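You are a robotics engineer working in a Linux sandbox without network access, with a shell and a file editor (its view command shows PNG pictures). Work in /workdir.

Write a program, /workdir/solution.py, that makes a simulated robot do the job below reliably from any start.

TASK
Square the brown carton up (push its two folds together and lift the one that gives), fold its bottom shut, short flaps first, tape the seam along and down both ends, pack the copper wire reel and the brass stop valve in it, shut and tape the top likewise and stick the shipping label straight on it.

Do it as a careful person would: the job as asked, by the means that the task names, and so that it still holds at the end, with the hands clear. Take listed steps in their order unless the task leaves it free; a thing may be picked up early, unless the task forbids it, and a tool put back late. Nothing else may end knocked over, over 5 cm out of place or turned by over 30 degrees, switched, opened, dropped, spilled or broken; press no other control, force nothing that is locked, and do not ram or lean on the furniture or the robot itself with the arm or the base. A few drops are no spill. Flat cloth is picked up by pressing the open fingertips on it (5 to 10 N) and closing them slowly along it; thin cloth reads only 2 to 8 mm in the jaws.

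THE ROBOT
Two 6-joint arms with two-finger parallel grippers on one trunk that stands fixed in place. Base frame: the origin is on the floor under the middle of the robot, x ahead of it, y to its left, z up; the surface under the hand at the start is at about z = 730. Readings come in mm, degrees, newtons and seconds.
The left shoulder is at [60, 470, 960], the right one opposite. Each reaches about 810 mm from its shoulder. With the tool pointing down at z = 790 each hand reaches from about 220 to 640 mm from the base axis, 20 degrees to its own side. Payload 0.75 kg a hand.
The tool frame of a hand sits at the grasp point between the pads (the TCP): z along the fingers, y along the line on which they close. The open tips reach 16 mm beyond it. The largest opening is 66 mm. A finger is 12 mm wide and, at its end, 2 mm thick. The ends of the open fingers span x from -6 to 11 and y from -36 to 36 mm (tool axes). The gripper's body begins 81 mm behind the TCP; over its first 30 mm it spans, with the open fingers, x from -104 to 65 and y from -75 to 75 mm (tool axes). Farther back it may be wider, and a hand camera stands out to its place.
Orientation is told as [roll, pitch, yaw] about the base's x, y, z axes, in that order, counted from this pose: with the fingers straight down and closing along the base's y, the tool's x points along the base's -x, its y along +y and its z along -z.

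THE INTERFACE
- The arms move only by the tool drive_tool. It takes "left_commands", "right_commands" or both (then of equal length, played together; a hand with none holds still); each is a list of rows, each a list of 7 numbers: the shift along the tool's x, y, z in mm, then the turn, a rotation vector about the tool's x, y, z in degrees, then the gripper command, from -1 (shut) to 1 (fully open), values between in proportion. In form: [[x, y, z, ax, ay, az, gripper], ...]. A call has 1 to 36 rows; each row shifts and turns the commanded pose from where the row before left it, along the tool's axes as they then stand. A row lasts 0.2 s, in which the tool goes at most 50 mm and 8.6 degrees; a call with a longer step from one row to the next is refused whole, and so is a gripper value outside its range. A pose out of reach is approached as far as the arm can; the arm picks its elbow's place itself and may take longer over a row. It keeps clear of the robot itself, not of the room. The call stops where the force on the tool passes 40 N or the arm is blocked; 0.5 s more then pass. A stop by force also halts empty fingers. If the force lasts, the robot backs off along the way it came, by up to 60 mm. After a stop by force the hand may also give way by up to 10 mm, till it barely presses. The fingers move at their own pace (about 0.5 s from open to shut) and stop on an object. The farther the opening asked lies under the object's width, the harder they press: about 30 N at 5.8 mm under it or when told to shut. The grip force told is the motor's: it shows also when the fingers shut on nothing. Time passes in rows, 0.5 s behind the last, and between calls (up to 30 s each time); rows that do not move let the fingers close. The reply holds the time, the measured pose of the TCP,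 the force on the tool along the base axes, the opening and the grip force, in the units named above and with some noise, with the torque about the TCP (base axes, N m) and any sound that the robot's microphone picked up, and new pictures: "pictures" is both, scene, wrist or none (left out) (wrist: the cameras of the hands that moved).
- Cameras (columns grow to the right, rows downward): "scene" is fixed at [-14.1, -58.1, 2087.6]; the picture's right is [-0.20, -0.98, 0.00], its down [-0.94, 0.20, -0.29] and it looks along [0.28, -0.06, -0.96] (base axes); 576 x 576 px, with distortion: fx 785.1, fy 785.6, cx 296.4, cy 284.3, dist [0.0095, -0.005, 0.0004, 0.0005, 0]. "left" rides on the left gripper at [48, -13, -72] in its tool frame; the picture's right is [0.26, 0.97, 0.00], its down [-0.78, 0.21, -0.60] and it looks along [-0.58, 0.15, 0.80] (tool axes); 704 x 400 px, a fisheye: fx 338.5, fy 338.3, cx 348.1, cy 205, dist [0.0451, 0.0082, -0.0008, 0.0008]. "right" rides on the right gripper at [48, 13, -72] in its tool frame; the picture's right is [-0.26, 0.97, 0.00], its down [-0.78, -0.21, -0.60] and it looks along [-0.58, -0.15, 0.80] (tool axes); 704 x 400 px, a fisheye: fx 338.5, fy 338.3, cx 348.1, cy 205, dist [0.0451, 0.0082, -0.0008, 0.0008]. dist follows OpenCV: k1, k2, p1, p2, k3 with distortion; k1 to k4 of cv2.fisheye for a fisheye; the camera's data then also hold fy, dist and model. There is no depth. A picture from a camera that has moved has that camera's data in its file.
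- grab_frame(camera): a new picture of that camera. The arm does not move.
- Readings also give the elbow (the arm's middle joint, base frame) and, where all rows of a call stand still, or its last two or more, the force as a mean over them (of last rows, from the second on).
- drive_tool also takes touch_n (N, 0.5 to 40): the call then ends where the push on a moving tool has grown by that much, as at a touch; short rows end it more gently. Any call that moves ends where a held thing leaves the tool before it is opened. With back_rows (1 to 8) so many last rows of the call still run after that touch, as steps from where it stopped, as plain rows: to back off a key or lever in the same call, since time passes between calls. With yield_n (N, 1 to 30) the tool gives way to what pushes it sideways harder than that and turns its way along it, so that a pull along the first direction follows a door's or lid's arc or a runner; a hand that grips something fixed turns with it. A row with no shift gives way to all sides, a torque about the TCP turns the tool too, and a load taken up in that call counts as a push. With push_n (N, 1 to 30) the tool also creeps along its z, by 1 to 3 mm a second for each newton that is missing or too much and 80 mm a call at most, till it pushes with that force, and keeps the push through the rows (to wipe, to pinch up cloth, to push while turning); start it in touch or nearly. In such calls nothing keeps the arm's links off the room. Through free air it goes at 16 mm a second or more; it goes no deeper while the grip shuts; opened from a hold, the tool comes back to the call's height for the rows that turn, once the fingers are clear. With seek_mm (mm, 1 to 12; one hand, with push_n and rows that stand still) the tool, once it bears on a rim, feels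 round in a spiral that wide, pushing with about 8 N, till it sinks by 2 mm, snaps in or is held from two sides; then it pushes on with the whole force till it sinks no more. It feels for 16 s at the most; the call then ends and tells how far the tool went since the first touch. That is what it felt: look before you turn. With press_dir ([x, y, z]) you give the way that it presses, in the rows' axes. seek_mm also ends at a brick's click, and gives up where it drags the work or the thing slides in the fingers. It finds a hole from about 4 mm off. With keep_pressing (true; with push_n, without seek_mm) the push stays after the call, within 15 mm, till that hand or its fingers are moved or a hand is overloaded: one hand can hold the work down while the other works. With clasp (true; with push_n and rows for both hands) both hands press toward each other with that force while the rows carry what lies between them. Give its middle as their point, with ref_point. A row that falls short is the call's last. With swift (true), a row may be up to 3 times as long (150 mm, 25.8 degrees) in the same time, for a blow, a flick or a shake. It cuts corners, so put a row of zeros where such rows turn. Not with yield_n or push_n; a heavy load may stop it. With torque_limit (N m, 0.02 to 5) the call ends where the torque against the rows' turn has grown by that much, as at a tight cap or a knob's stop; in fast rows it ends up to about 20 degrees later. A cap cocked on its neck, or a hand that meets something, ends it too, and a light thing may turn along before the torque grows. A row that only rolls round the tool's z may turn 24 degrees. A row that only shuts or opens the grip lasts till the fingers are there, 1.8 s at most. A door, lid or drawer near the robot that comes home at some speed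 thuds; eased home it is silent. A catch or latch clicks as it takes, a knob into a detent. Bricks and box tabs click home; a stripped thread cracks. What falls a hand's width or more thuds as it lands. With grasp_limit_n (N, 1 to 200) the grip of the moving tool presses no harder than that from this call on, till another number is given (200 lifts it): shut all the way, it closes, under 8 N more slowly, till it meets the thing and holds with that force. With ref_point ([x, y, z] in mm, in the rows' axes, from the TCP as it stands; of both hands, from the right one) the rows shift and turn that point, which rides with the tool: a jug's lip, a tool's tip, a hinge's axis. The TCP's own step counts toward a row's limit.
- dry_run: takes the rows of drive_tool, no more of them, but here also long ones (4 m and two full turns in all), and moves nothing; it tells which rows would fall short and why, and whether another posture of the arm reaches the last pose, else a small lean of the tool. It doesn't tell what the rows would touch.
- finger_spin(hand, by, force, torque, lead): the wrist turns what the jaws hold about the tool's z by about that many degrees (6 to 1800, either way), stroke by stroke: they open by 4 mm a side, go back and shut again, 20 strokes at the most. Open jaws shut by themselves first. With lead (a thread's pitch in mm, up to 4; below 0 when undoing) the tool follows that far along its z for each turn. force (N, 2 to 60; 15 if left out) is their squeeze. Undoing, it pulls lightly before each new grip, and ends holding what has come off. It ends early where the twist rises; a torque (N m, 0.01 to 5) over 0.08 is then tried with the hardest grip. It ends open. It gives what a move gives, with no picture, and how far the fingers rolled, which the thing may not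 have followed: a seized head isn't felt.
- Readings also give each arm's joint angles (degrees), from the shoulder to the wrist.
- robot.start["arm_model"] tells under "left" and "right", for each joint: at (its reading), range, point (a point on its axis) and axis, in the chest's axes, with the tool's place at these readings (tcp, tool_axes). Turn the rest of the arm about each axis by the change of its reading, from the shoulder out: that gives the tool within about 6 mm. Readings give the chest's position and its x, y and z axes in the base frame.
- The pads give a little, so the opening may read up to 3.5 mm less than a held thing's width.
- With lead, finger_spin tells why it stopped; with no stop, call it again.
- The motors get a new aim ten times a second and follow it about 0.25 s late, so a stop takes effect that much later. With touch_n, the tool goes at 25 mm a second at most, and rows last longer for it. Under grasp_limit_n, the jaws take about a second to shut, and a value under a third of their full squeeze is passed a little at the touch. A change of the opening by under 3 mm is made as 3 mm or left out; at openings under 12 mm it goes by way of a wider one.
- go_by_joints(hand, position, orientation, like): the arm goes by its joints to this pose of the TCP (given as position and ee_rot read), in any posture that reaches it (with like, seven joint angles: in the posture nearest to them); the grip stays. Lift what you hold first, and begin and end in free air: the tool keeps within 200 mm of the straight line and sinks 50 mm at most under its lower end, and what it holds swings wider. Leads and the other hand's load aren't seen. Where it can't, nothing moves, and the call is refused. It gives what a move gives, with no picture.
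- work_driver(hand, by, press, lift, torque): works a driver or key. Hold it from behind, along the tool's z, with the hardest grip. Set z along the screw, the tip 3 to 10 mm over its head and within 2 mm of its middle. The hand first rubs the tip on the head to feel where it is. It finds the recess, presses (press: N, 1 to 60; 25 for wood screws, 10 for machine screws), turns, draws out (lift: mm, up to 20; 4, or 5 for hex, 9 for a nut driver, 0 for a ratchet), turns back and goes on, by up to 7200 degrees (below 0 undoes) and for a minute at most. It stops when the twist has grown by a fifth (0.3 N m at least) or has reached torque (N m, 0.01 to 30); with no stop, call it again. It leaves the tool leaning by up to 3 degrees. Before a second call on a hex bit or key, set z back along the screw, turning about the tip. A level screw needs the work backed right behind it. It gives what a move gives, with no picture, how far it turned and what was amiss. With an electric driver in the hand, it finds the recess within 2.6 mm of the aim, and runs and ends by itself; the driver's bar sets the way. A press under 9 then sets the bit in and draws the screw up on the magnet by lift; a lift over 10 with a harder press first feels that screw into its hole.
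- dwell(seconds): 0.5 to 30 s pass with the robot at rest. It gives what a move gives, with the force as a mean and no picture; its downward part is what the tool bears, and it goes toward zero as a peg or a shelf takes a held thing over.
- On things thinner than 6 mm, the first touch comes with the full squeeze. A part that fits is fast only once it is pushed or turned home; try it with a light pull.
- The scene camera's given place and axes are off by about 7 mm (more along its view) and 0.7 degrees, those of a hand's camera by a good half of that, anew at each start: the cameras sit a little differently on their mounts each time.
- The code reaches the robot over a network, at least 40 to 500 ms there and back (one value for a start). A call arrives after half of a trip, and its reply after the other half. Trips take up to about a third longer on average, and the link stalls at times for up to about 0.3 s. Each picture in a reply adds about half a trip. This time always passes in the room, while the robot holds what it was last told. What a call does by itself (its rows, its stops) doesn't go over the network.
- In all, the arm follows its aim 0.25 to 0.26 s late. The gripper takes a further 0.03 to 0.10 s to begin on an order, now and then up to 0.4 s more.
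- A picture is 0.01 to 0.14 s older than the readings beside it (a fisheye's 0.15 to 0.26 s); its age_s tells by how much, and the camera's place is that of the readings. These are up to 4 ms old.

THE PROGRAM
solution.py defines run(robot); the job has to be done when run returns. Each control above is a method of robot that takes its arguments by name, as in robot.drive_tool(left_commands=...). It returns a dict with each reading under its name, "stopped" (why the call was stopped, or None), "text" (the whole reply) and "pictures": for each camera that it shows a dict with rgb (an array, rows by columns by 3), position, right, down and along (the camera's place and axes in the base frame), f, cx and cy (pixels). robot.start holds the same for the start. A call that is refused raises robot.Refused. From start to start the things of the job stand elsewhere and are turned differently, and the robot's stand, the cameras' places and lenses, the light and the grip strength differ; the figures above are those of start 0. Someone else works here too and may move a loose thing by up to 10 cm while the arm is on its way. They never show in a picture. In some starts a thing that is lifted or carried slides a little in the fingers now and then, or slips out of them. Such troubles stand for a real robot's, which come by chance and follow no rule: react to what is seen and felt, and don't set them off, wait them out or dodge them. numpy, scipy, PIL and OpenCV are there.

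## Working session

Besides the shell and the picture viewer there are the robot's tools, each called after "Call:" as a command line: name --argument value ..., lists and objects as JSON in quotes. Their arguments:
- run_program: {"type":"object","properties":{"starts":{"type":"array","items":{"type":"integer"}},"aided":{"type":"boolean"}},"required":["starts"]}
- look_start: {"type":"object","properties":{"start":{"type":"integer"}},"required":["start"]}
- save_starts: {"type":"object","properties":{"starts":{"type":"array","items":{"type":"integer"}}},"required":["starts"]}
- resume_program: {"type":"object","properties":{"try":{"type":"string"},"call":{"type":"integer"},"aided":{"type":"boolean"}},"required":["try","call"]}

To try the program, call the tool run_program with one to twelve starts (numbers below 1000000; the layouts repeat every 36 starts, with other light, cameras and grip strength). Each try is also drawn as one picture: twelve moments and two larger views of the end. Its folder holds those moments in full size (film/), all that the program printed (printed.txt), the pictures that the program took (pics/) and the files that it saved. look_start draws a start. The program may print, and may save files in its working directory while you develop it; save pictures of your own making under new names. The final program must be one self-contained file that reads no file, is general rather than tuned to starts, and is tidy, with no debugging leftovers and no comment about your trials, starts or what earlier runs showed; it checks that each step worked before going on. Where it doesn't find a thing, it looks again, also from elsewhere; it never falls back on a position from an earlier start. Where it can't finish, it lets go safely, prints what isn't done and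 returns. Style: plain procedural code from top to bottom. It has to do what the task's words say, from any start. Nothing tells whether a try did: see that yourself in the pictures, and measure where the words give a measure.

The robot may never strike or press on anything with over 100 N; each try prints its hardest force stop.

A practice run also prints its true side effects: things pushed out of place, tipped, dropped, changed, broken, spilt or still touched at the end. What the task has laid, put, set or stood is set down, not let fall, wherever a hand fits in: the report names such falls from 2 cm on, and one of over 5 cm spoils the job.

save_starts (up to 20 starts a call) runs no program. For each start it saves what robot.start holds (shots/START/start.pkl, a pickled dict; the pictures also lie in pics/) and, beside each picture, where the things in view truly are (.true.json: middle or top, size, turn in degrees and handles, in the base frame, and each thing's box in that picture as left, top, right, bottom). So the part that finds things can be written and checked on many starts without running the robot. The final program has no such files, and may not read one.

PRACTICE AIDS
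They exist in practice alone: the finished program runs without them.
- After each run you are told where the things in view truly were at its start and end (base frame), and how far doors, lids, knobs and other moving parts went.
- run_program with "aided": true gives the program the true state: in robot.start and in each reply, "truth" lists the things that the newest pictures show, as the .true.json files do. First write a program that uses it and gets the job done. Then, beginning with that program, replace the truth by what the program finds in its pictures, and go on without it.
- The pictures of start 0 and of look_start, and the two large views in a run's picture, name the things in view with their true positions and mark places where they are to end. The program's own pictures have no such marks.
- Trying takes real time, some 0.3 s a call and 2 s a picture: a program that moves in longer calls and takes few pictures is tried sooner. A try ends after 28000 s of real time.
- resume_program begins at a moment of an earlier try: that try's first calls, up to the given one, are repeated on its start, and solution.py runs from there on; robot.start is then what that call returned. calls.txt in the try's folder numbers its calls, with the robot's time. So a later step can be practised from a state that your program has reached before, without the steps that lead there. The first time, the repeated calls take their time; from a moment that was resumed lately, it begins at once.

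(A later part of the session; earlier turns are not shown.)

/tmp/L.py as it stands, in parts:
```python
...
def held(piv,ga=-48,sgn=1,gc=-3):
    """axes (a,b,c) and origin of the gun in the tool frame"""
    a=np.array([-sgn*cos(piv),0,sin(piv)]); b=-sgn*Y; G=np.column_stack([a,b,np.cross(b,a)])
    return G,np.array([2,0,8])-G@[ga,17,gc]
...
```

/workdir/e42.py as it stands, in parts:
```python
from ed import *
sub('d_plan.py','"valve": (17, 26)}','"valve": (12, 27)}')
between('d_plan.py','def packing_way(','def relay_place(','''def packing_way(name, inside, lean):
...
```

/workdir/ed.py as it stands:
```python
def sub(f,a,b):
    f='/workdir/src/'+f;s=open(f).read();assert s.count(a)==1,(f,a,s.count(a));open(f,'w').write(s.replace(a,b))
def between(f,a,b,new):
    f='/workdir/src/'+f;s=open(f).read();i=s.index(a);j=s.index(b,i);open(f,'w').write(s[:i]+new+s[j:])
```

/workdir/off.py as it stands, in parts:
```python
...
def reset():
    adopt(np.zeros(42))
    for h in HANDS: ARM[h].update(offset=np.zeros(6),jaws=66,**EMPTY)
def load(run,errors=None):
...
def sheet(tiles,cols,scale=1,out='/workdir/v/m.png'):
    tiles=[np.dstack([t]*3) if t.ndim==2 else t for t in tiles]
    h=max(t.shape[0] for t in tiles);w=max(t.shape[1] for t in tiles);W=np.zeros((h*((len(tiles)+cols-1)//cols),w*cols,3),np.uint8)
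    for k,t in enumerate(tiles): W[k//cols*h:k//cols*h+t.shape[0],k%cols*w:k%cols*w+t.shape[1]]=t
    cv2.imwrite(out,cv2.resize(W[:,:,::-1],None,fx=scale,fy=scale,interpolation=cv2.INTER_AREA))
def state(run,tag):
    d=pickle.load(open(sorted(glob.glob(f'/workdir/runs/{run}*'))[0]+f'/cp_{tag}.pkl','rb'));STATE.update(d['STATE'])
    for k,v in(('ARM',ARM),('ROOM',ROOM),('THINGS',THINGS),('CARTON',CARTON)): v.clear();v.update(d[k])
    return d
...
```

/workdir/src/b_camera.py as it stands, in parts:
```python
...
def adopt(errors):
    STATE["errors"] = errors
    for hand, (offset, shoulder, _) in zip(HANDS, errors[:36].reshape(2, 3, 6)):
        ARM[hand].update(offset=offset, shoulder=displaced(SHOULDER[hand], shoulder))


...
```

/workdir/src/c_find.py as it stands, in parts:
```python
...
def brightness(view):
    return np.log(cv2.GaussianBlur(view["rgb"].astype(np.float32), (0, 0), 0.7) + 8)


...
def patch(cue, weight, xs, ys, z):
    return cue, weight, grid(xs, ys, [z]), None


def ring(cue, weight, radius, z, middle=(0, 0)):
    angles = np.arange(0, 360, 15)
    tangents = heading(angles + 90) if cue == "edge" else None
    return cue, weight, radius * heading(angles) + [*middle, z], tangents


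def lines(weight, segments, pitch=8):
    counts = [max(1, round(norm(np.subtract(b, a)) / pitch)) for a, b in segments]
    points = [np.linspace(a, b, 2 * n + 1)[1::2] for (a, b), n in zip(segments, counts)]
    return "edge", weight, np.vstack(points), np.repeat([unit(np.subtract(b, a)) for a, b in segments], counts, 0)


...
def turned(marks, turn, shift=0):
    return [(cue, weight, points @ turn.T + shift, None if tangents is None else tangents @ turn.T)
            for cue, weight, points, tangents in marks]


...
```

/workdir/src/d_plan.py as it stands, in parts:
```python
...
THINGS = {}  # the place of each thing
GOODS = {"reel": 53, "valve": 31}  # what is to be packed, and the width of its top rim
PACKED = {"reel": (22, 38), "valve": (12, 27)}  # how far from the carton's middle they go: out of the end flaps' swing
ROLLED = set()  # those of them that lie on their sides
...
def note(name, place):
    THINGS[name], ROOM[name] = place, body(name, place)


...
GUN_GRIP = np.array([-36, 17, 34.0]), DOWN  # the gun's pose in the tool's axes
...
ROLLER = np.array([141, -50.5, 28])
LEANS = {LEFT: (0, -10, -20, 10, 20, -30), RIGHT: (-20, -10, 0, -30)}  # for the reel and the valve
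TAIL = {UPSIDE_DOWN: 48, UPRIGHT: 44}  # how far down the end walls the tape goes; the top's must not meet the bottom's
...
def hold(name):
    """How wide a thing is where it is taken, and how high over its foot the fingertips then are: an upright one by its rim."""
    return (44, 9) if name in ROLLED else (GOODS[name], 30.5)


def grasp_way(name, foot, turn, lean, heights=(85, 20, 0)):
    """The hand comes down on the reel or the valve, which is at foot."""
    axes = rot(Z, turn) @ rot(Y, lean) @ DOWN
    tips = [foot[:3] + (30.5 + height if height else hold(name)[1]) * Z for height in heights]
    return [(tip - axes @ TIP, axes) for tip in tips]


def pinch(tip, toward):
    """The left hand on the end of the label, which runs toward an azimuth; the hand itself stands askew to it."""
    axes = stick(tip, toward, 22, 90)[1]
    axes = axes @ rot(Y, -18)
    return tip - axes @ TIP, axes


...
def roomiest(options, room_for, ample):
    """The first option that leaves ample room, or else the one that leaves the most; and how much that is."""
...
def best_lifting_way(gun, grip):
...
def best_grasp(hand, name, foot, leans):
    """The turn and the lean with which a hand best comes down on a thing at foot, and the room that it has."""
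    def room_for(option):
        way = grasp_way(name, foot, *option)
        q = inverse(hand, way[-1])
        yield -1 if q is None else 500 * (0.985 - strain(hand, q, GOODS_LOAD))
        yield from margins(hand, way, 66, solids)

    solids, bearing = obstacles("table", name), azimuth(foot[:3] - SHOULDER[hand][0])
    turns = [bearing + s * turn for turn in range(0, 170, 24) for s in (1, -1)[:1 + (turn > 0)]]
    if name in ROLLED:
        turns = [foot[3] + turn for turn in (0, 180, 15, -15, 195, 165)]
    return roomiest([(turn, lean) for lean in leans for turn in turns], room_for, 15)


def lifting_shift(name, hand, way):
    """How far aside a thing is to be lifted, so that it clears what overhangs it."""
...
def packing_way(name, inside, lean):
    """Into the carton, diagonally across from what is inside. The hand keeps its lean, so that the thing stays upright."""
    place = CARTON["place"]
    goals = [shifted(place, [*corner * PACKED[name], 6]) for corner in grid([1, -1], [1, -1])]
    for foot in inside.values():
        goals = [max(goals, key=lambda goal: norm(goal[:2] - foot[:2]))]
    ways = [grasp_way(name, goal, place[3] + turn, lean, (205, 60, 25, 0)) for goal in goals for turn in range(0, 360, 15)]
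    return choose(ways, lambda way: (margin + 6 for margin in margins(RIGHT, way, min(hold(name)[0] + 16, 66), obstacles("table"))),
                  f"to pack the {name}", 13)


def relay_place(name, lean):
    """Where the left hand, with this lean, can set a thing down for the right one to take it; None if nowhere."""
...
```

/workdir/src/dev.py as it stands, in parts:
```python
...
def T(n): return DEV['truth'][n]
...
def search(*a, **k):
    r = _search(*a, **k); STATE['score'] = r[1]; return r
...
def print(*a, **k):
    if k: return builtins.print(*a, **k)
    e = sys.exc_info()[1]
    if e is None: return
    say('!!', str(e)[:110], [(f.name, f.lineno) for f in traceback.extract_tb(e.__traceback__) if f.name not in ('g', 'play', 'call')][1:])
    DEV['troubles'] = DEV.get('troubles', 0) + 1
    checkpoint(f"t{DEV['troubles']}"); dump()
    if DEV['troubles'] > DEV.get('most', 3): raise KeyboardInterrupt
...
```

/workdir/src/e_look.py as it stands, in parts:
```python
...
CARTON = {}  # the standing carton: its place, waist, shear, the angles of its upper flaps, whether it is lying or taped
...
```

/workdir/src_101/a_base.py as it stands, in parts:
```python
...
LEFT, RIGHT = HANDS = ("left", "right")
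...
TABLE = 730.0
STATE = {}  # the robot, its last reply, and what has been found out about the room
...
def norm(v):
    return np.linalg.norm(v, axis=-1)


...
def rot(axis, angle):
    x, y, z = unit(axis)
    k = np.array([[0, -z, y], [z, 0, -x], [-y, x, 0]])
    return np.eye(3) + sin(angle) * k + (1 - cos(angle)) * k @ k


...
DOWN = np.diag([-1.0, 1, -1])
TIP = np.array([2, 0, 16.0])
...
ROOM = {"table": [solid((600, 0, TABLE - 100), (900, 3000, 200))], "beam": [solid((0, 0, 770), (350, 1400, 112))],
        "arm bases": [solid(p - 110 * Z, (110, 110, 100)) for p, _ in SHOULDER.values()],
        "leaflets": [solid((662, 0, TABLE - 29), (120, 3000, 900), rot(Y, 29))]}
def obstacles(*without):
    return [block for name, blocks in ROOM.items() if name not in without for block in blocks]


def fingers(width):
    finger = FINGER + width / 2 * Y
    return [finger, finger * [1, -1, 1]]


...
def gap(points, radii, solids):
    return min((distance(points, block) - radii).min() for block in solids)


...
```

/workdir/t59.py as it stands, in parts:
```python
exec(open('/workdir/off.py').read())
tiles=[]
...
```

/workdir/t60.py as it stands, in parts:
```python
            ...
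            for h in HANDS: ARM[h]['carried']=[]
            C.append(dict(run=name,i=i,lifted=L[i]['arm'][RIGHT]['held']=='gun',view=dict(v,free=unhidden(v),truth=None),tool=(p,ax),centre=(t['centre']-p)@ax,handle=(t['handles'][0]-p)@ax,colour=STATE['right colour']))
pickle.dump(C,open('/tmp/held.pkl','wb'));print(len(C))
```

View /workdir/v/m.png

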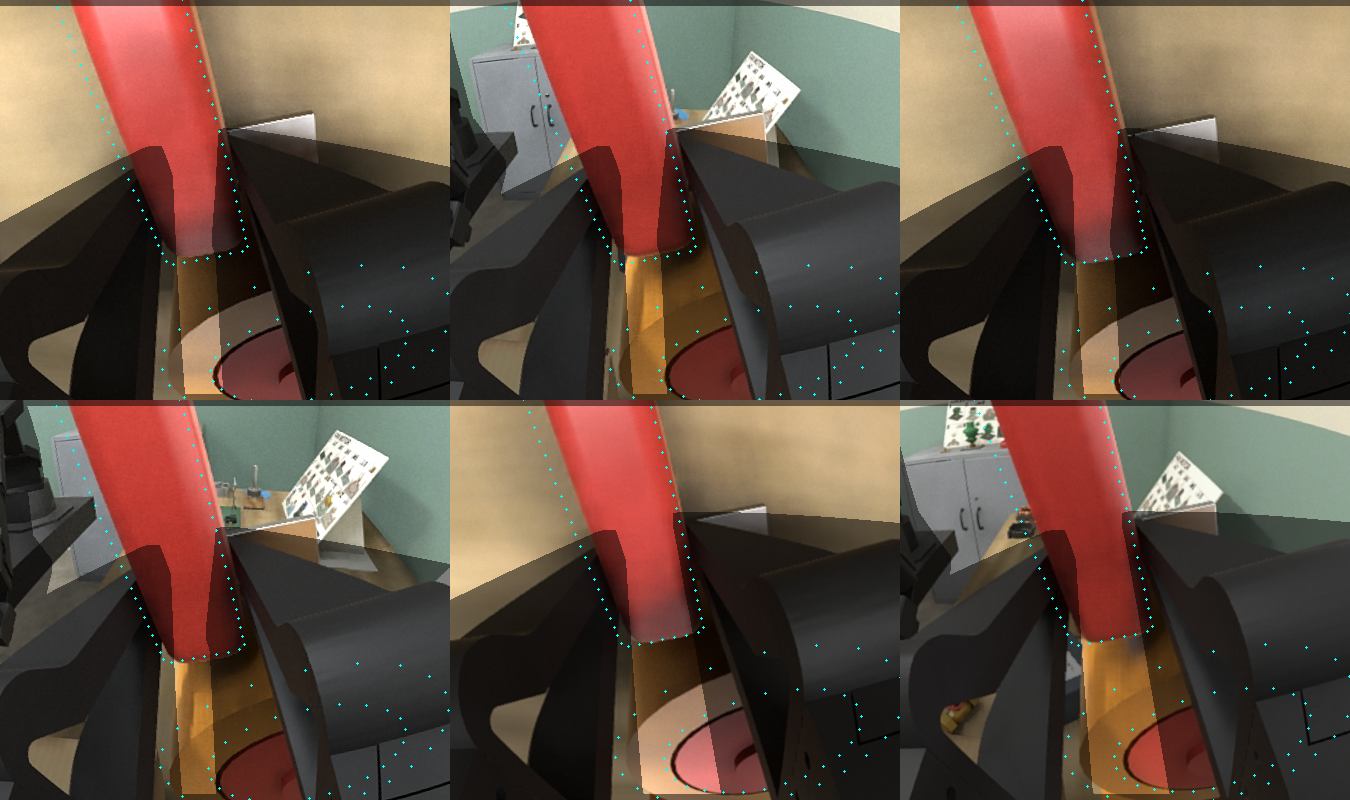

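```bash
cd /workdir; export OMP_NUM_THREADS=1 OPENBLAS_NUM_THREADS=1; cat > t61.py <<'E'
exec(open('/workdir/off.py').read())
reset();C=pickle.load(open('/tmp/held.pkl','rb'))
UP=rot(X,-90)
def part(mark,a,b): return mark[0],mark[1],mark[2][a:b],None if mark[3] is None else mark[3][a:b]
HELD=turned([lines(3,[((-85,y,42),(-50,y,42)) for y in(-27.5,-6.5)],3),lines(2,[((-25,-24,45),(-25,-10,45))],2),part(ring('edge',2,37.5,53,(36,8)),13,19),
   patch('red',1,np.arange(-80,-28,5),[-23,-11],45),patch('red',-1,np.arange(-80,-50,5),[-31,-3],42),part(ring('red',1,33,53,(36,8)),13,19)],UP,UP@[36,17,-34]),[]
def seat(view,tool):
    p,axes=tool;axes=axes@DOWN@UP.T
    view=dict(view,pose=((view['pose'][0]-p)@axes,axes.T@view['pose'][1]),free=np.ones_like(view['free']),maps={},blurred={})
    return search([view],HELD,np.zeros(4),(24,24),16,4)
E=[]
for c in C:
    STATE['right colour']=c['colour'];t=time.time();pl,sc=seat(c['view'],c['tool'])
    R=DOWN@UP.T@rot(Z,pl[3])@UP;o=DOWN@UP.T@pl[:3]+R@[36,17,-34]
    cen=o+R@[0,0,29];d=c['centre']-c['handle'];e=cen-c['centre'];ang=np.degrees(np.arctan2(d[2],-d[0]))
    E.append([*pl[[0,1,3]],sc,e[0],e[2],ang])
    if abs(e[0])>5 or abs(e[2])>5 or sc<.55 or np.abs(pl).max()>6: print(c['run'],c['i'],c['lifted'],pl,round(sc,2),'true',c['centre'],round(ang,1),'err',e)
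E=np.array(E);print(time.time()-t,np.median(E,0),E.std(0),np.sort(E[:,3])[:5].round(2).tolist())
E
python3 t61.py
```

```text
101_start10 137 False [ 6.  -2.5  0.   9. ] 0.86 true [-33.9  22.    3.5] 0.0 err [-8.4 -5.  -1.7]
101_start10 142 True [3.5 0.  0.  6.5] 0.81 true [-37.7  15.3   8.8] 0.0 err [-2.1  1.7 -7.9]
101_start11 156 False [0.  1.5 0.  4. ] 0.9 true [-26.1  12.7   3. ] -0.1 err [-10.1   4.3  -2. ]
101_start11 161 True [ 7. -4.  0. 11.] 0.74 true [-33.2  13.   -3.4] 0.1 err [-10.1   4.    5.5]
101_start11 307 False [-1.  -1.   0.   3.5] 0.82 true [-24.3  13.5   5.7] -0.0 err [-11.    3.5  -1.9]
101_start11 312 True [-1.5  0.   0.   7.5] 0.82 true [-31.6  12.9  -0.1] -0.1 err [-3.3  4.1  0.3]
101_start11 364 False [ 5.5 -4.5  0.   8. ] 0.84 true [-25.8  13.2   4.4] 0.0 err [-16.    3.8   0. ]
101_start11 369 True [1. 1. 0. 6.] 0.82 true [-33.7  12.7  -1.7] -0.6 err [-3.7  4.3  1.9]
101_start11 434 False [1.5 2.  0.  4.5] 0.83 true [-25.9  13.7   2.5] -0.1 err [-11.9   3.3  -2.3]
101_start11 439 True [3.5 1.  0.  9. ] 0.86 true [-35.   12.2  -3. ] -0.7 err [-4.8  4.8  1.3]
101_start12 132 False [ 6.5 -6.   0.   8.5] 0.83 true [-40.2  19.4   5.9] 0.1 err [-2.7 -2.4 -0.2]
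101_start12 137 True [ 3.5 -6.   0.   6. ] 0.8 true [-38.3  19.8  12.9] 0.6 err [-1.5 -2.8 -5.6]
101_start13 123 False [ 2.  -1.5  0.   5.5] 0.78 true [-33.1  18.9   4.3] 0.0 err [-5.2 -1.9 -1.2]
101_start13 296 False [ 4.  -1.5  0.   7. ] 0.83 true [-33.8  19.6   2.8] -0.1 err [-6.5 -2.6 -0.7]
101_start13 302 True [0.  3.  0.  7.5] 0.78 true [-36.2  16.8   3.9] -1.3 err [-0.2  0.2 -6.6]
101_start15 145 True [ 1.5 -1.   0.   6. ] 0.78 true [-33.4  15.2   2.3] -0.1 err [-4.4  1.8 -0. ]
101_start15 296 False [ 4.  -1.5  0.   4. ] 0.76 true [-34.8  13.9   4.9] -0.1 err [-5.5  3.1 -0.9]
101_start15 302 True [ 5.  -1.5  0.   5. ] 0.82 true [-35.9  15.    2.9] -0.1 err [-5.4  2.   0.4]
101_start16 166 False [10.5 -9.   0.   9.5] 0.69 true [-34.   18.3   5.1] -0.1 err [-12.9  -1.3   2.9]
101_start16 399 False [ 3.5 -1.   0.   6. ] 0.73 true [-34.1  18.7   3.9] -0.1 err [-5.7 -1.7 -1.7]
101_start16 404 True [2. 0. 0. 6.] 0.76 true [-36.7  14.9   8. ] 1.4 err [-1.7  2.1 -6.8]
101_start17 136 False [ 3.5 -2.   0.   8. ] 0.78 true [-35.4  19.1   3.9] 0.0 err [-4.4 -2.1 -2. ]
101_start17 141 True [ 1.5 -0.5  0.   7. ] 0.81 true [-36.3  16.3   8. ] -0.5 err [-1.6  0.7 -6.9]
101_start17 295 False [5.5 0.  0.  9. ] 0.85 true [-38.4  18.7   1.4] -0.6 err [-3.4 -1.7 -2.1]
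101_start17 300 True [4. 2. 0. 9.] 0.83 true [-38.6  16.8   5. ] -0.7 err [-1.7  0.2 -7.7]
101_start18 161 False [ 5.  -5.5  0.   8.5] 0.81 true [-36.9  23.2   4.9] 0.1 err [-4.4 -6.2  0.2]
101_start18 167 True [-0.5  0.   0.   4. ] 0.81 true [-34.   15.5  11.7] 0.4 err [-1.8  1.5 -9.2]
101_start18 323 True [-1.5 -0.5  0.   5.5] 0.84 true [-33.2  16.1  12.3] 0.3 err [ -1.6   0.9 -10.3]
101_start18 379 False [ 7.  -6.5  0.   8. ] 0.77 true [-37.3  23.1   4.1] -0.1 err [-6.1 -6.1  2.3]
101_start18 385 True [1.  0.  0.  4.5] 0.75 true [-35.2  16.4  11.5] 0.5 err [-2.1  0.6 -9.3]
101_start19 172 True [  1. -24.   0.   9.] 0.78 true [-34.9  18.7  28.6] -4.4 err [-2.5 -1.7 -5.3]
101_start19 237 False [ 7. -7.  0.  9.] 0.79 true [-41.8  17.6   5.2] 0.0 err [-1.6 -0.6  1.1]
101_start19 297 True [ 8.  -9.5  0.  14.5] 0.71 true [-35.   21.2   8.3] -0.3 err [-9.1 -4.2 -3. ]
101_start2 147 False [ 5.5 -5.5  0.   8. ] 0.78 true [-39.2  16.8   4.7] -0.0 err [-2.6  0.2  0.8]
101_start2 152 True [ 14.5 -15.    0.  -18. ] 0.58 true [-36.9  20.9   4.9] 0.4 err [-10.3  -3.9  26. ]
101_start2 348 False [ 3.  -2.5  0.  10. ] 0.77 true [-37.4  16.8   2.3] -0.2 err [-1.9  0.2 -1.1]
101_start2 353 True [0.5 1.5 0.  6. ] 0.76 true [-35.2  20.3   3.7] 0.9 err [-1.6 -3.3 -4. ]
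101_start7 204 True [-2.5  1.   0.   6.5] 0.7 true [-35.9  18.    1.6] -0.0 err [ 2.1 -1.  -1.7]
101_start7 380 False [ 4.  -2.5  0.   5. ] 0.83 true [-33.2  14.    4.2] -0.1 err [-7.1  3.   0.2]
101_start8 143 False [ 9.  -7.5  0.   8. ] 0.83 true [-39.2  17.3   4.9] 0.1 err [-6.1 -0.3  2.5]
101_start8 149 True [ 6.  -5.   0.  11.5] 0.69 true [-34.5  17.6   8. ] 0.4 err [-7.8 -0.6 -5.2]
101_start8 389 True [ 3.5 -3.   0.   8. ] 0.75 true [-34.6  18.    8. ] 0.0 err [-5.3 -1.  -5. ]
102_start10 137 False [ 8.5 -5.   0.  10. ] 0.79 true [-34.3  21.9   3.9] -0.2 err [-10.5  -4.9  -0.2]
102_start10 142 True [ 4.5 -1.   0.   7. ] 0.82 true [-39.4  15.2   9.8] -0.1 err [-1.5  1.8 -8.2]
102_start10 368 False [ 6.  -4.5  0.   7.5] 0.85 true [-33.6  22.1   5. ] 0.1 err [-8.8 -5.1 -0.2]
102_start10 373 True [2. 0. 0. 9.] 0.77 true [-37.1  16.2   9.7] -0.6 err [ -1.2   0.8 -10.4]
102_start12 132 False [ 3.5 -5.   0.   7.5] 0.9 true [-38.1  19.4   5.8] 0.1 err [-1.8 -2.4 -0.5]
102_start12 137 True [-1.5 -1.   0.   6. ] 0.9 true [-34.6  20.7   7.1] -0.8 err [-0.2 -3.7 -4.9]
102_start12 309 True [-1.  1.  0.  6.] 0.91 true [-35.7  20.6   5.9] -0.3 err [ 0.3 -3.6 -5.7]
102_start20 325 False [ 1.  -1.5  0.   4. ] 0.84 true [-32.2  16.6   4.5] -0.0 err [-5.   0.4 -0.5]
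102_start20 380 False [-1. -1.  0.  3.] 0.79 true [-30.2  17.8   4.5] -0.0 err [-5.  -0.8 -0.4]
102_start21 153 False [ 5.  -5.5  0.   8. ] 0.8 true [-28.8  14.5   4.8] 0.1 err [-12.6   2.5   0.7]
102_start21 159 True [-0.5  0.   0.   6.5] 0.8 true [-34.9  15.5   2.1] -1.1 err [-1.   1.5 -1.2]
102_start21 409 False [ 9. -7.  0. 10.] 0.74 true [-32.   13.8   3.8] -0.0 err [-13.3   3.2   1.8]
102_start21 415 True [ 3. -1.  0.  8.] 0.73 true [-35.3  15.5   1.6] -0.6 err [-4.   1.5 -0.7]
102_start22 142 False [1.5 0.  0.  5. ] 0.73 true [-32.8  18.    4.2] -0.1 err [-5.  -1.  -2.4]
102_start22 147 True [1.  0.5 0.  9. ] 0.78 true [-36.3  16.6   4.7] -0.5 err [-1.1  0.4 -5.9]
102_start22 309 False [ 5.  -2.5  0.   9. ] 0.73 true [-31.9  17.8   2.3] -0.1 err [-9.5 -0.8 -0.4]
102_start22 314 True [0.5 3.  0.  8. ] 0.82 true [-36.2  16.1   2.5] -0.9 err [-0.7  0.9 -5.6]
102_start23 147 False [0.5 0.  0.  2. ] 0.81 true [-28.1  13.2   4.2] 0.0 err [-8.6  3.8 -0.5]
102_start23 354 False [1.5 0.  0.  4.5] 0.72 true [-28.8  13.8   3.3] -0.1 err [-8.9  3.2 -1.1]
102_start23 359 True [0. 1. 0. 6.] 0.86 true [-34.9  16.2  -1.2] -0.0 err [-1.5  0.8  1.4]
102_start24 192 False [ 6.  -4.5  0.   7.5] 0.82 true [-34.3  19.2   4.2] 0.1 err [-8.  -2.2  0.5]
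102_start24 249 False [ 8.  -4.5  0.   8. ] 0.84 true [-40.1  19.6   2.6] -0.5 err [-4.2 -2.6  1.8]
102_start24 254 True [ 6.  -3.   0.   7.5] 0.73 true [-36.3  17.5   8.1] 1.1 err [-6.1 -0.5 -4.9]
102_start24 418 True [ 2.  -1.5  0.   5.5] 0.8 true [-36.   17.6   9.8] 1.0 err [-2.3 -0.6 -6.8]
102_start25 180 False [ 3. -2.  0.  6.] 0.73 true [-33.1  17.2   4.6] -0.2 err [-6.2 -0.2 -1.4]
102_start25 185 True [ 7.5 -7.   0.  11. ] 0.82 true [-36.4  14.3   6.6] 0.1 err [-7.4  2.7 -1.6]
102_start25 335 False [ 3.5 -1.   0.   5.5] 0.76 true [-34.   17.9   3.7] -0.3 err [-5.8 -0.9 -1.2]
102_start25 340 True [ 3.5 -0.5  0.   6.5] 0.9 true [-37.4  14.    5.3] 0.1 err [-2.5  3.  -3.9]
102_start26 134 True [ 2.5 -0.5  0.   7.5] 0.78 true [-37.   19.5   9. ] 2.0 err [-1.9 -2.5 -8.3]
102_start26 311 True [ 1.5 -2.   0.   9.5] 0.9 true [-38.5  19.4   9.4] -3.1 err [ 0.7 -2.4 -8.5]
102_start27 173 False [ 7.5 -5.5  0.   7. ] 0.79 true [-41.8  11.3   5.2] -0.2 err [-2.   5.7  0.9]
102_start27 178 True [10.5 -9.   0.  12. ] 0.67 true [-39.   25.2   1.2] 0.6 err [-7.8 -8.2  5.2]
102_start28 136 False [ 6.5 -4.5  0.   8. ] 0.73 true [-31.8  15.8   4.1] -0.1 err [-11.    1.2   0.3]
102_start28 142 True [10.5 -8.5  0.  12. ] 0.8 true [-34.7  14.3   3.7] 0.7 err [-12.1   2.7   2.2]
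102_start28 312 False [ 5.5 -4.   0.   8. ] 0.78 true [-31.7  16.2   3.6] -0.2 err [-10.1   0.8   0.3]
102_start28 317 True [22.  -9.5  0.   3. ] 0.79 true [-35.6  13.7   3.2] -0.4 err [-22.6   3.3   9.4]
102_start29 159 True [1. 0. 0. 5.] 0.78 true [-37.3  20.6   7.7] 0.0 err [ 0.  -3.6 -5.8]
102_start29 331 False [ 4. -4.  0.  6.] 0.77 true [-39.7  16.4   4.2] -0.3 err [-0.7  0.6  1. ]
102_start29 336 True [-2.   1.   0.   7.5] 0.8 true [-35.4  20.7   5.7] -1.4 err [ 1.1 -3.7 -6.4]
0.2636902332305908 [ 2.5 -1.   6.   0.8 -2.7 -1.1 -0. ] [3.7 3.8 3.4 0.1 4.6 4.4 0.7] [0.58, 0.67, 0.69, 0.69, 0.7]
```

```bash
cd /workdir; export OMP_NUM_THREADS=1 OPENBLAS_NUM_THREADS=1; cat > t61.py <<'E'
exec(open('/workdir/off.py').read())
reset();C=pickle.load(open('/tmp/held.pkl','rb'))
def red(view):
    r,g,b=np.moveaxis(brightness(view)[:,220:500]-STATE['right colour'],-1,0)
    return (r-g>0.25)&(g-b<0.05)
o=[];tiles=[]
for a,b in zip(C,C[1:]):
    if a['run']==b['run'] and not a['lifted'] and b['lifted']:
        STATE['right colour']=a['colour'];m,n=red(a['view']),red(b['view'])
        o.append((round((m&n).sum()/(m|n).sum(),2),a['run'],b['i'],(b['centre']-a['centre']).round().tolist(),m,n))
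o.sort(key=lambda x:x[0])
for x in o[:10]: print(x[:4]);tiles.append(np.dstack([x[4],x[5],x[5]]).astype(np.uint8)*255)
print([x[0].item() for x in o]);sheet(tiles,5,0.7)
E
python3 t61.py
```

```text
(np.float64(0.46), '101_start19', 172, [9.0, 1.0, 25.0])
(np.float64(0.78), '102_start23', 359, [-6.0, 2.0, -4.0])
(np.float64(0.79), '102_start26', 311, [-1.0, 1.0, 2.0])
(np.float64(0.81), '102_start25', 340, [-3.0, -4.0, 2.0])
(np.float64(0.81), '102_start26', 134, [1.0, 1.0, 5.0])
(np.float64(0.82), '102_start28', 142, [-3.0, -2.0, -0.0])
(np.float64(0.83), '102_start28', 317, [-4.0, -3.0, -0.0])
(np.float64(0.84), '102_start23', 202, [1.0, 6.0, -6.0])
(np.float64(0.84), '102_start25', 185, [-3.0, -3.0, 2.0])
(np.float64(0.86), '101_start12', 137, [2.0, 0.0, 7.0])
[0.46, 0.78, 0.79, 0.81, 0.81, 0.82, 0.83, 0.84, 0.84, 0.86, 0.87, 0.87, 0.88, 0.89, 0.9, 0.9, 0.9, 0.9, 0.9, 0.9, 0.91, 0.91, 0.91, 0.91, 0.91, 0.91, 0.91, 0.91, 0.91, 0.92, 0.92, 0.92, 0.92, 0.92, 0.92, 0.92, 0.92, 0.93, 0.93, 0.93, 0.93, 0.93, 0.94, 0.94, 0.94, 0.94, 0.94, 0.94, 0.96, 0.96]
```

```bash
cd /workdir; export OMP_NUM_THREADS=1 OPENBLAS_NUM_THREADS=1; cat > t62.py <<'E'
exec(open('/workdir/off.py').read())
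d=state('102_start10',8);adopt(STATE['errors']);print(THINGS['gun'],CARTON['place'],ROOM['unknown'])
for yaw in (-70,-35,0,35):
    print('yaw',yaw,'x=440..620')
    for y in range(-280,-600,-60):
        o=''
        for x in range(440,640,30):
            g=np.array([x,y,TABLE,yaw]);note('gun',g);t=time.time()
            try: best_lifting_way(g,GUN_GRIP);o+=f"{STATE['margin']:4.0f}"
            except Trouble: o+='   -'
        print(y,o)
E
timeout 570 python3 t62.py; python3 - <<'E'
import pickle,glob,json
for k in range(36):
    f=glob.glob(f'/workdir/shots/{k}/pics/*scene*.true.json')
    T=json.load(open(f[0])); T=T if isinstance(T,list) else T.get('things',T)
    print(k,[(t['centre'][:2],t['yaw']) for t in T if 'gun' in t['name']],end='; ')
E
```

```text
[ 508.5 -449.   730.     1.4] [ 396.4 -140.   730.     5.1] [(array([ 524.4, -855.9,  760. ]), array([[ 1. , -0.1,  0. ],
       [ 0.1,  1. ,  0. ],
       [ 0. ,  0. ,  1. ]]), array([450., 300.,  30.]))]
yaw -70 x=440..620
-280    -   -   -   -   -   2   -
-340    9  11  13  15  16  18   -
-400   24  25  25  23  16  18   -
-460   24  25  25  23  16  18   -
-520   24  25  25  23  16  18   -
-580   24  25  25  23  16  18   -
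yaw -35 x=440..620
-280    -   -   -   -   -   0   -
-340   20  22  24  25  23  17   -
-400   24  24  24  25  23  17   -
-460   24  24  24  25  23  17   -
-520   24  24  24  25  23  17   -
-580   24  24  24  25  23  17   -
yaw 0 x=440..620
-280    -   -   -   -   -   -   -
-340   25  25  25  25   9   -   -
-400   25  25  25  25   9   -   -
-460   25  25  25  25   9   -   -
-520   25  25  25  25   9   -   -
-580   25  24  24  24   9   -   -
yaw 35 x=440..620
-280    -   -   -   -   -   -   -
-340   25  25  23  14   2   -   -
-400   25  25  25  25   6   -   -
-460   25  25  25  25   6   -   -
-520   25  25  25  25   6   -   -
-580   25  25  25  25   6   -   -
0 []; 1 []; 2 []; 3 []; 4 []; 5 [([463.0, -476.0], 7.0)]; 6 []; 7 []; 8 []; 9 []; 10 []; 11 []; 12 [([437.0, -321.0], -3.0)]; 13 []; 14 []; 15 []; 16 [([448.0, -501.0], 12.0)]; 17 []; 18 []; 19 []; 20 []; 21 []; 22 []; 23 [([410.0, -508.0], 4.0)]; 24 []; 25 []; 26 []; 27 []; 28 []; 29 []; 30 []; 31 []; 32 [([509.0, -512.0], -2.0)]; 33 []; 34 []; 35 []; 
```

```bash
cd /workdir; grep -h "peel_label #" runs/10[12]*/say.txt | awk '{printf "%s %s %s | ", $3,$4,$6}'; echo; grep -h "stick_label #" runs/10[12]*/say.txt | cut -c18-70 | tr '\n' '|'; echo; grep -B8 -A16 "cannot get at the valve" runs/102_start21/say.txt | cut -c1-170 | head -60
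```

```text
[1.5, 1.7] 0.72 | [4.6, 0.0] 0.66 | [-1.6, 0.9] 0.77 | [2.7, -1.7] 0.68 | [-1.6, 2.1] 0.64 | [2.5, 1.3] 0.73 | [0.4, 1.3] 0.75 | [3.3, 5.1] 0.74 | [-4.6, 2.6] 0.70 | [3.5, 0.0] 0.66 | [2.1, 3.8] 0.68 | [-1.1, 2.1] 0.73 | [0.3, 3.0] 0.67 | [3.4, 0.4] 0.71 | [3.0, 1.3] 0.69 | [0.1, 0.4] 0.71 | [0.2, -1.3] 0.70 | [0.2, 0.9] 0.73 | [2.1, 0.0] 0.74 | 
11 [2.5, 2.5, 0.0, 0.6] sc 0.81 true [418.0, -87.0, 8|67 [0.5, -1.0, 0.0, 1.1] sc 0.77 true [394.0, -125.0,|66 [0.0, 3.5, 0.0, 0.6] sc 0.86 true [395.0, -125.0, |74 [1.5, 1.0, 0.0, 0.6] sc 0.81 true [393.0, -116.0, |66 [2.0, 4.0, 0.0, 0.0] sc 0.78 true [393.0, -115.0, |51 [3.0, -0.5, 0.0, 0.6] sc 0.86 true [403.0, -122.0,|16 [0.5, 3.5, 0.0, 2.8] sc 0.75 true [403.0, -117.0, |55 [4.5, -1.0, 0.0, -1.7] sc 0.82 true [401.0, -127.0|58 [2.5, 6.5, 0.0, -0.6] sc 0.82 true [425.0, -85.0, |76 [0.0, -2.5, 0.0, 0.6] sc 0.87 true [399.0, -100.0,|59 [3.5, -3.0, 0.0, 1.7] sc 0.73 true [391.0, -127.0,|79 [2.0, 3.5, 0.0, -0.6] sc 0.81 true [397.0, -112.0,|84 [3.5, 0.5, 0.0, 1.1] sc 0.74 true [398.0, -120.0, |90 [2.5, 0.5, 0.0, 0.6] sc 0.78 true [398.0, -123.0, |02 [2.0, 0.0, 0.0, 0.0] sc 0.85 true [395.0, -115.0, |93 [3.5, -2.0, 0.0, 0.0] sc 0.77 true [423.0, -85.0, |40 [2.0, 3.0, 0.0, 1.1] sc 0.83 true [407.0, -122.0, |81 [3.0, 0.5, 0.0, 0.6] sc 0.83 true [391.0, -115.0, |05 [4.5, 1.0, 0.0, 0.6] sc 0.80 true [407.0, -119.0, |
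== 5 call 217 t632.3
   seen True [402.7, -138.7] yaw 5.4 sh 0 fl [  0.   0. -28. -28.] sc 0.49 err [1.7, 1.8, 0.4] true sh 0 [  0.   0. -25. -28.] z52
== 6 call 226 t656.2
   look_inside #226 {} [0, 0] true [([377.0, 134.0, 749.0], 0), ([313.0, 67.0, 750.0], 0)]
   spot valve [314.  68. -38.] err [1.4, 1.1, -10.9] sc 0.74
!! moved #231 brass stop valve [313.0, 67.0, 750.0] 153.0 -> [358.0, -15.0, 750.0] 154.0 tilt 0 hand 94
   spot valve [358. -14. -38.] err [-0.2, 1.0, -11.9] sc 0.73
   spot valve [357. -15. -24.] err [-0.8, -0.1, 2.1] sc 0.59
!! the right hand cannot get at the valve [('pack', 1923), ('pick', 1878), ('hover_over', 1735), ('way_for', 1874)]
== t1 call 236 t679.9
   seen True [403.1, -138.3] yaw 5.3 sh 0 fl [  3.  -2. -29. -29.] sc 0.48 err [2.1, 2.2, 0.3] true sh 0 [  0.   0. -25. -28.] z52
   spot reel [377. 136.  -4.] err [0.2, 1.9, -77.6] sc 0.66
   spot gun [ 447. -527.  -14.] err [6.3, 2.6, 0.3] sc 0.85
   spot valve [358. -13. -16.] err [0.3, 2.1, 10.0] sc 0.74
   spot label [481.  72. -76.] err [0.2, 2.3, 0.8] sc 0.85
   look_inside #272 {} [0, 0] true [([377.0, 134.0, 749.0], 0), ([358.0, -15.0, 750.0], 0)]
!! the right hand cannot get at the valve [('pack', 1923), ('pick', 1878), ('hover_over', 1735), ('way_for', 1874)]
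== t2 call 273 t767.9
   seen True [402.7, -138.3] yaw 5.5 sh 0 fl [  2.  -2. -28. -29.] sc 0.49 err [1.7, 2.2, 0.5] true sh 0 [  0.   0. -25. -28.] z52
   spot reel [377. 135.   8.] err [0.2, 1.4, -65.6] sc 0.63
   spot gun [ 447. -527.  -14.] err [6.0, 2.6, 0.4] sc 0.86
   spot valve [360. -11. -25.] err [2.0, 3.8, 1.1] sc 0.71
   spot label [482.  73. -76.] err [0.5, 2.7, 0.8] sc 0.83
   look_inside #309 {} [0, 0] true [([377.0, 134.0, 749.0], 0), ([358.0, -15.0, 750.0], 0)]
   relay_place #309 [315.  67.   0.] m13
   spot valve [359. -13. -21.] err [0.9, 1.6, 5.1] sc 0.73
   spot valve [358. -10.  -6.] err [0.3, 4.9, 20.0] sc 0.75
   pick #318 w 30.8 66.0
   relay_place #318 [315.  67.   0.] m13
   set_down #323 w 46.8 66.0
   spot valve [316.  69. -18.] err [1.6, 1.7, -14.0] sc 0.71
   spot valve [315.  68.  -9.] err [1.0, 1.1, -5.0] sc 0.86
   pick #332 w 46.8 31.2
```

```bash
cd /workdir; export OMP_NUM_THREADS=1 OPENBLAS_NUM_THREADS=1; grep -h "!! moved" runs/10[12]*/say.txt | grep -v "brown carton\|label" | python3 -c "
import sys,re,numpy as np
for l in sys.stdin:
    v=[np.array(eval(x)) for x in re.findall(r'\[[^\]]*\]',l)]
    if np.linalg.norm(v[0]-v[1])>25 and abs(v[0][2]-v[1][2])<3 and v[0][2]<765: print(l.strip()[9:])
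"; cat > t63.py <<'E'
exec(open('/workdir/off.py').read())
d=state('102_start21','t2');adopt(STATE['errors']);print(CARTON['place'],THINGS)
for lean in (0,-20,-30,-40,-50,20,30,40):
    o=f'lean {lean:4} relay {relay_place("valve",lean)} {STATE["margin"]:.0f}: '
    for x,y in ((358,-13),(320,-25),(360,-30),(400,-20),(300,-10),(270,-50),(260,80)):
        f=np.array([x,y,TABLE,0.]);g,m=best_grasp(LEFT,'valve',f,[lean]);o+=f' {m:3.0f}'
    print(o)
E
timeout 570 python3 t63.py
```

```text
#230 brass stop valve [340.0, 173.0, 750.0] 158.0 -> [295.0, 117.0, 750.0] 177.0 tilt 0 hand 89
#370 copper wire reel [348.0, 133.0, 749.0] 59.0 -> [404.0, 133.0, 749.0] 58.0 tilt 0 hand 81
#222 copper wire reel [370.0, 153.0, 749.0] -125.0 -> [358.0, 80.0, 749.0] -131.0 tilt 0 hand 91
#222 brass stop valve [327.0, 80.0, 750.0] -10.0 -> [370.0, 16.0, 750.0] -2.0 tilt 0 hand 93
#362 copper wire reel [368.0, -116.0, 764.0] 60.0 -> [397.0, -71.0, 764.0] 54.0 tilt 5 hand 80
#210 copper wire reel [317.0, 79.0, 749.0] -108.0 -> [306.0, 10.0, 749.0] -109.0 tilt 0 hand 78
#231 brass stop valve [313.0, 67.0, 750.0] 153.0 -> [358.0, -15.0, 750.0] 154.0 tilt 0 hand 94
#227 brass stop valve [350.0, 123.0, 750.0] 14.0 -> [300.0, 147.0, 750.0] 12.0 tilt 0 hand 74
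[ 403.1 -138.3  730.     5.3] {'flat carton': array([ 366.9, -169. ,  730. , -100.9]), 'reel': array([377.2, 135.9, 730. ,  -3.6]), 'valve': array([358.3, -12.9, 730. , -16. ]), 'gun': array([ 447.3, -527.4,  730. ,  -13.7]), 'label': array([481.2,  72.3, 730. , -76.2])}
lean    0 relay [315.  67. 730.   0.] 13:    0   0   0   0   0   0  15
lean  -20 relay [315.  67. 730.   0.] 13:    0   1   0   0   0   0  15
lean  -30 relay [315.  67. 730.   0.] 13:    0   1   2   0   5   0  15
lean  -40 relay [315.  67. 730.   0.] 13:    8   7   6   0  15   0  15
lean  -50 relay [315.  67. 730.   0.] 13:   11  15   0   0  15   2  15
lean   20 relay [315.  67. 730.   0.] 13:    0   0   0   0   4   0  15
lean   30 relay [315.  67. 730.   0.] 13:    6   0   0   0  15   0  15
lean   40 relay [315.  67. 730.   0.] 13:   15  14   2   0  15   1  15
```

```bash
cd /workdir; export OMP_NUM_THREADS=1 OPENBLAS_NUM_THREADS=1; cp -r src src_102; cat > /tmp/e.py <<'E'
from ed import *
sub('d_plan.py','''    """How wide a thing is where it is taken, and how high over its foot the fingertips then are: an upright one by its rim."""
    return (44, 9) if name in ROLLED else (GOODS[name], 30.5)''','''    """How wide a thing is where it is taken, and how high over its foot that is: an upright one by its rim."""
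    return (44, 16) if name in ROLLED else (GOODS[name], RIM)''')
between('d_plan.py','def grasp_way(','def pinch(','''def grasp_way(name, foot, turn, lean, slant=0, heights=(85, 20, 0)):
    """The hand comes down on the reel or the valve, which is at foot: plumb, or with a slant of 1 along its fingers."""
    axes = rot(Z, turn) @ rot(Y, lean) @ DOWN
    up = slant * -axes[:, 2] + (1 - slant) * Z
    return [(foot[:3] + (RIM * Z + height * up if height else hold(name)[1] * Z) - axes @ (TIP - 7 * Z), axes) for height in heights]


''')
sub('d_plan.py','PACKED = {','RIM = 37.5  # how high that rim is\nPACKED = {')
sub('d_plan.py','lean, (205, 60, 25, 0))','lean, 0, (205, 60, 25, 0))')
sub('d_plan.py','''    return roomiest([(turn, lean) for lean in leans for turn in turns], room_for, 15)''','''    return roomiest([(turn, lean, slant) for lean in leans for slant in range(1 + (abs(lean) > 25)) for turn in turns], room_for, 15)''')
sub('d_plan.py','"""The turn and the lean with which','"""The turn, the lean and the slant with which')
sub('d_plan.py','(0, -10, -20, 10, 20, -30), RIGHT','(0, -10, -20, 10, 20, -30, 30, -45, 45), RIGHT')
E
PYTHONPATH=. python3 /tmp/e.py; cat > t63.py <<'E'
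exec(open('/workdir/off.py').read())
d=state(sys.argv[1],6);adopt(STATE['errors']);print(CARTON['place'],THINGS['label']);del ROOM['reel']
for y in (160,120,80,40,10,-10,-30):
    o=f'{y:4}'
    for x in (260,290,320,350,380,410,440):
        f=np.array([x,y,TABLE,0.]);note('valve',f)
        if gap(f[:3]+20*Z,38,obstacles('table','valve'))<0: o+='           .';continue
        g,m=best_grasp(RIGHT,'valve',f,LEANS[RIGHT]);h='R'
        if m<10:
            g2,m2=best_grasp(LEFT,'valve',f,LEANS[LEFT])
            if g2: g,m,h=g2,m2,'L'
        try: s=g and norm(lifting_shift('valve',LEFT if h=='L' else RIGHT,grasp_way('valve',f,*g)))
        except Trouble: s=-1
        o+=f' {h}{m:3.0f}{g[1]:4}{"/" if g[2] else "|"}{s:2.0f}' if g else '     -------'
    print(o)
E
(timeout 570 python3 t63.py 102_start21 > /tmp/a.txt &  timeout 570 python3 t63.py 102_start23 > /tmp/b.txt; wait); cat /tmp/a.txt /tmp/b.txt
```

```text
[ 402.7 -138.7  730.     5.4] [481.5  72.  730.  -76.5]
 160 L 15   0| 0 L 15   0| 0 L 15   0| 0 L 15   0| 0 L 15   0| 0 L 15   0| 0           .
 120 R 13 -30| 0 L 15   0| 0 L 15   0| 0 L 15   0| 0 L 15   0| 0           .           .
  80 R 15 -20| 0 R 15 -20| 0 R 15 -30| 0 R 14 -30| 0 L 15   0|20           .           .
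  40 R 15 -10| 0 R 12 -20| 0 R 15 -30/ 0 L 15  10| 0 L 15 -30| 0 L  6 -45/20           .
  10 R 13   0| 0 L 15  20| 0 L 15  20| 0 L 15  30| 0 L 15  30/ 0 L  3  45/20           .
 -10 L 15  30/ 0 L 15  30/ 0 L 15  30/ 0 L 15  30/ 0 L 15  45/ 0 L  2 -45/ 0           .
 -30 L 15  45/ 0 L 15  45| 0           .           .           .           .           .
[ 403.1 -139.   730.     5.4] [472.9  46.2 730.  -94.7]
 160 L 15   0| 0 L 15   0| 0 L 15   0| 0 L 15   0| 0 L 15   0| 0 L 15   0| 0 L 15   0| 0
 120 R 11 -30| 0 L 15   0| 0 L 15   0| 0 L 15   0| 0 L 15   0| 0           .           .
  80 R 15 -20| 0 R 15 -20| 0 R 15 -30| 0 R 12 -30| 0 L 15   0|20           .           .
  40 R 15 -10| 0 R 12 -20| 0 R 15 -30/ 0 L 15  10| 0 L 15 -45|20           .           .
  10 R 12   0| 0 L 15  20| 0 L 15  30| 0 L 15  30| 0 L 15 -45/20           .           .
 -10 L 15  30/ 0 L 15  30/ 0 L 15  30/ 0 L 15  30/ 0 L  6  45/20           .           .
 -30 L 15  45/ 0 L 15  45| 0           .           .           .           .           .
```

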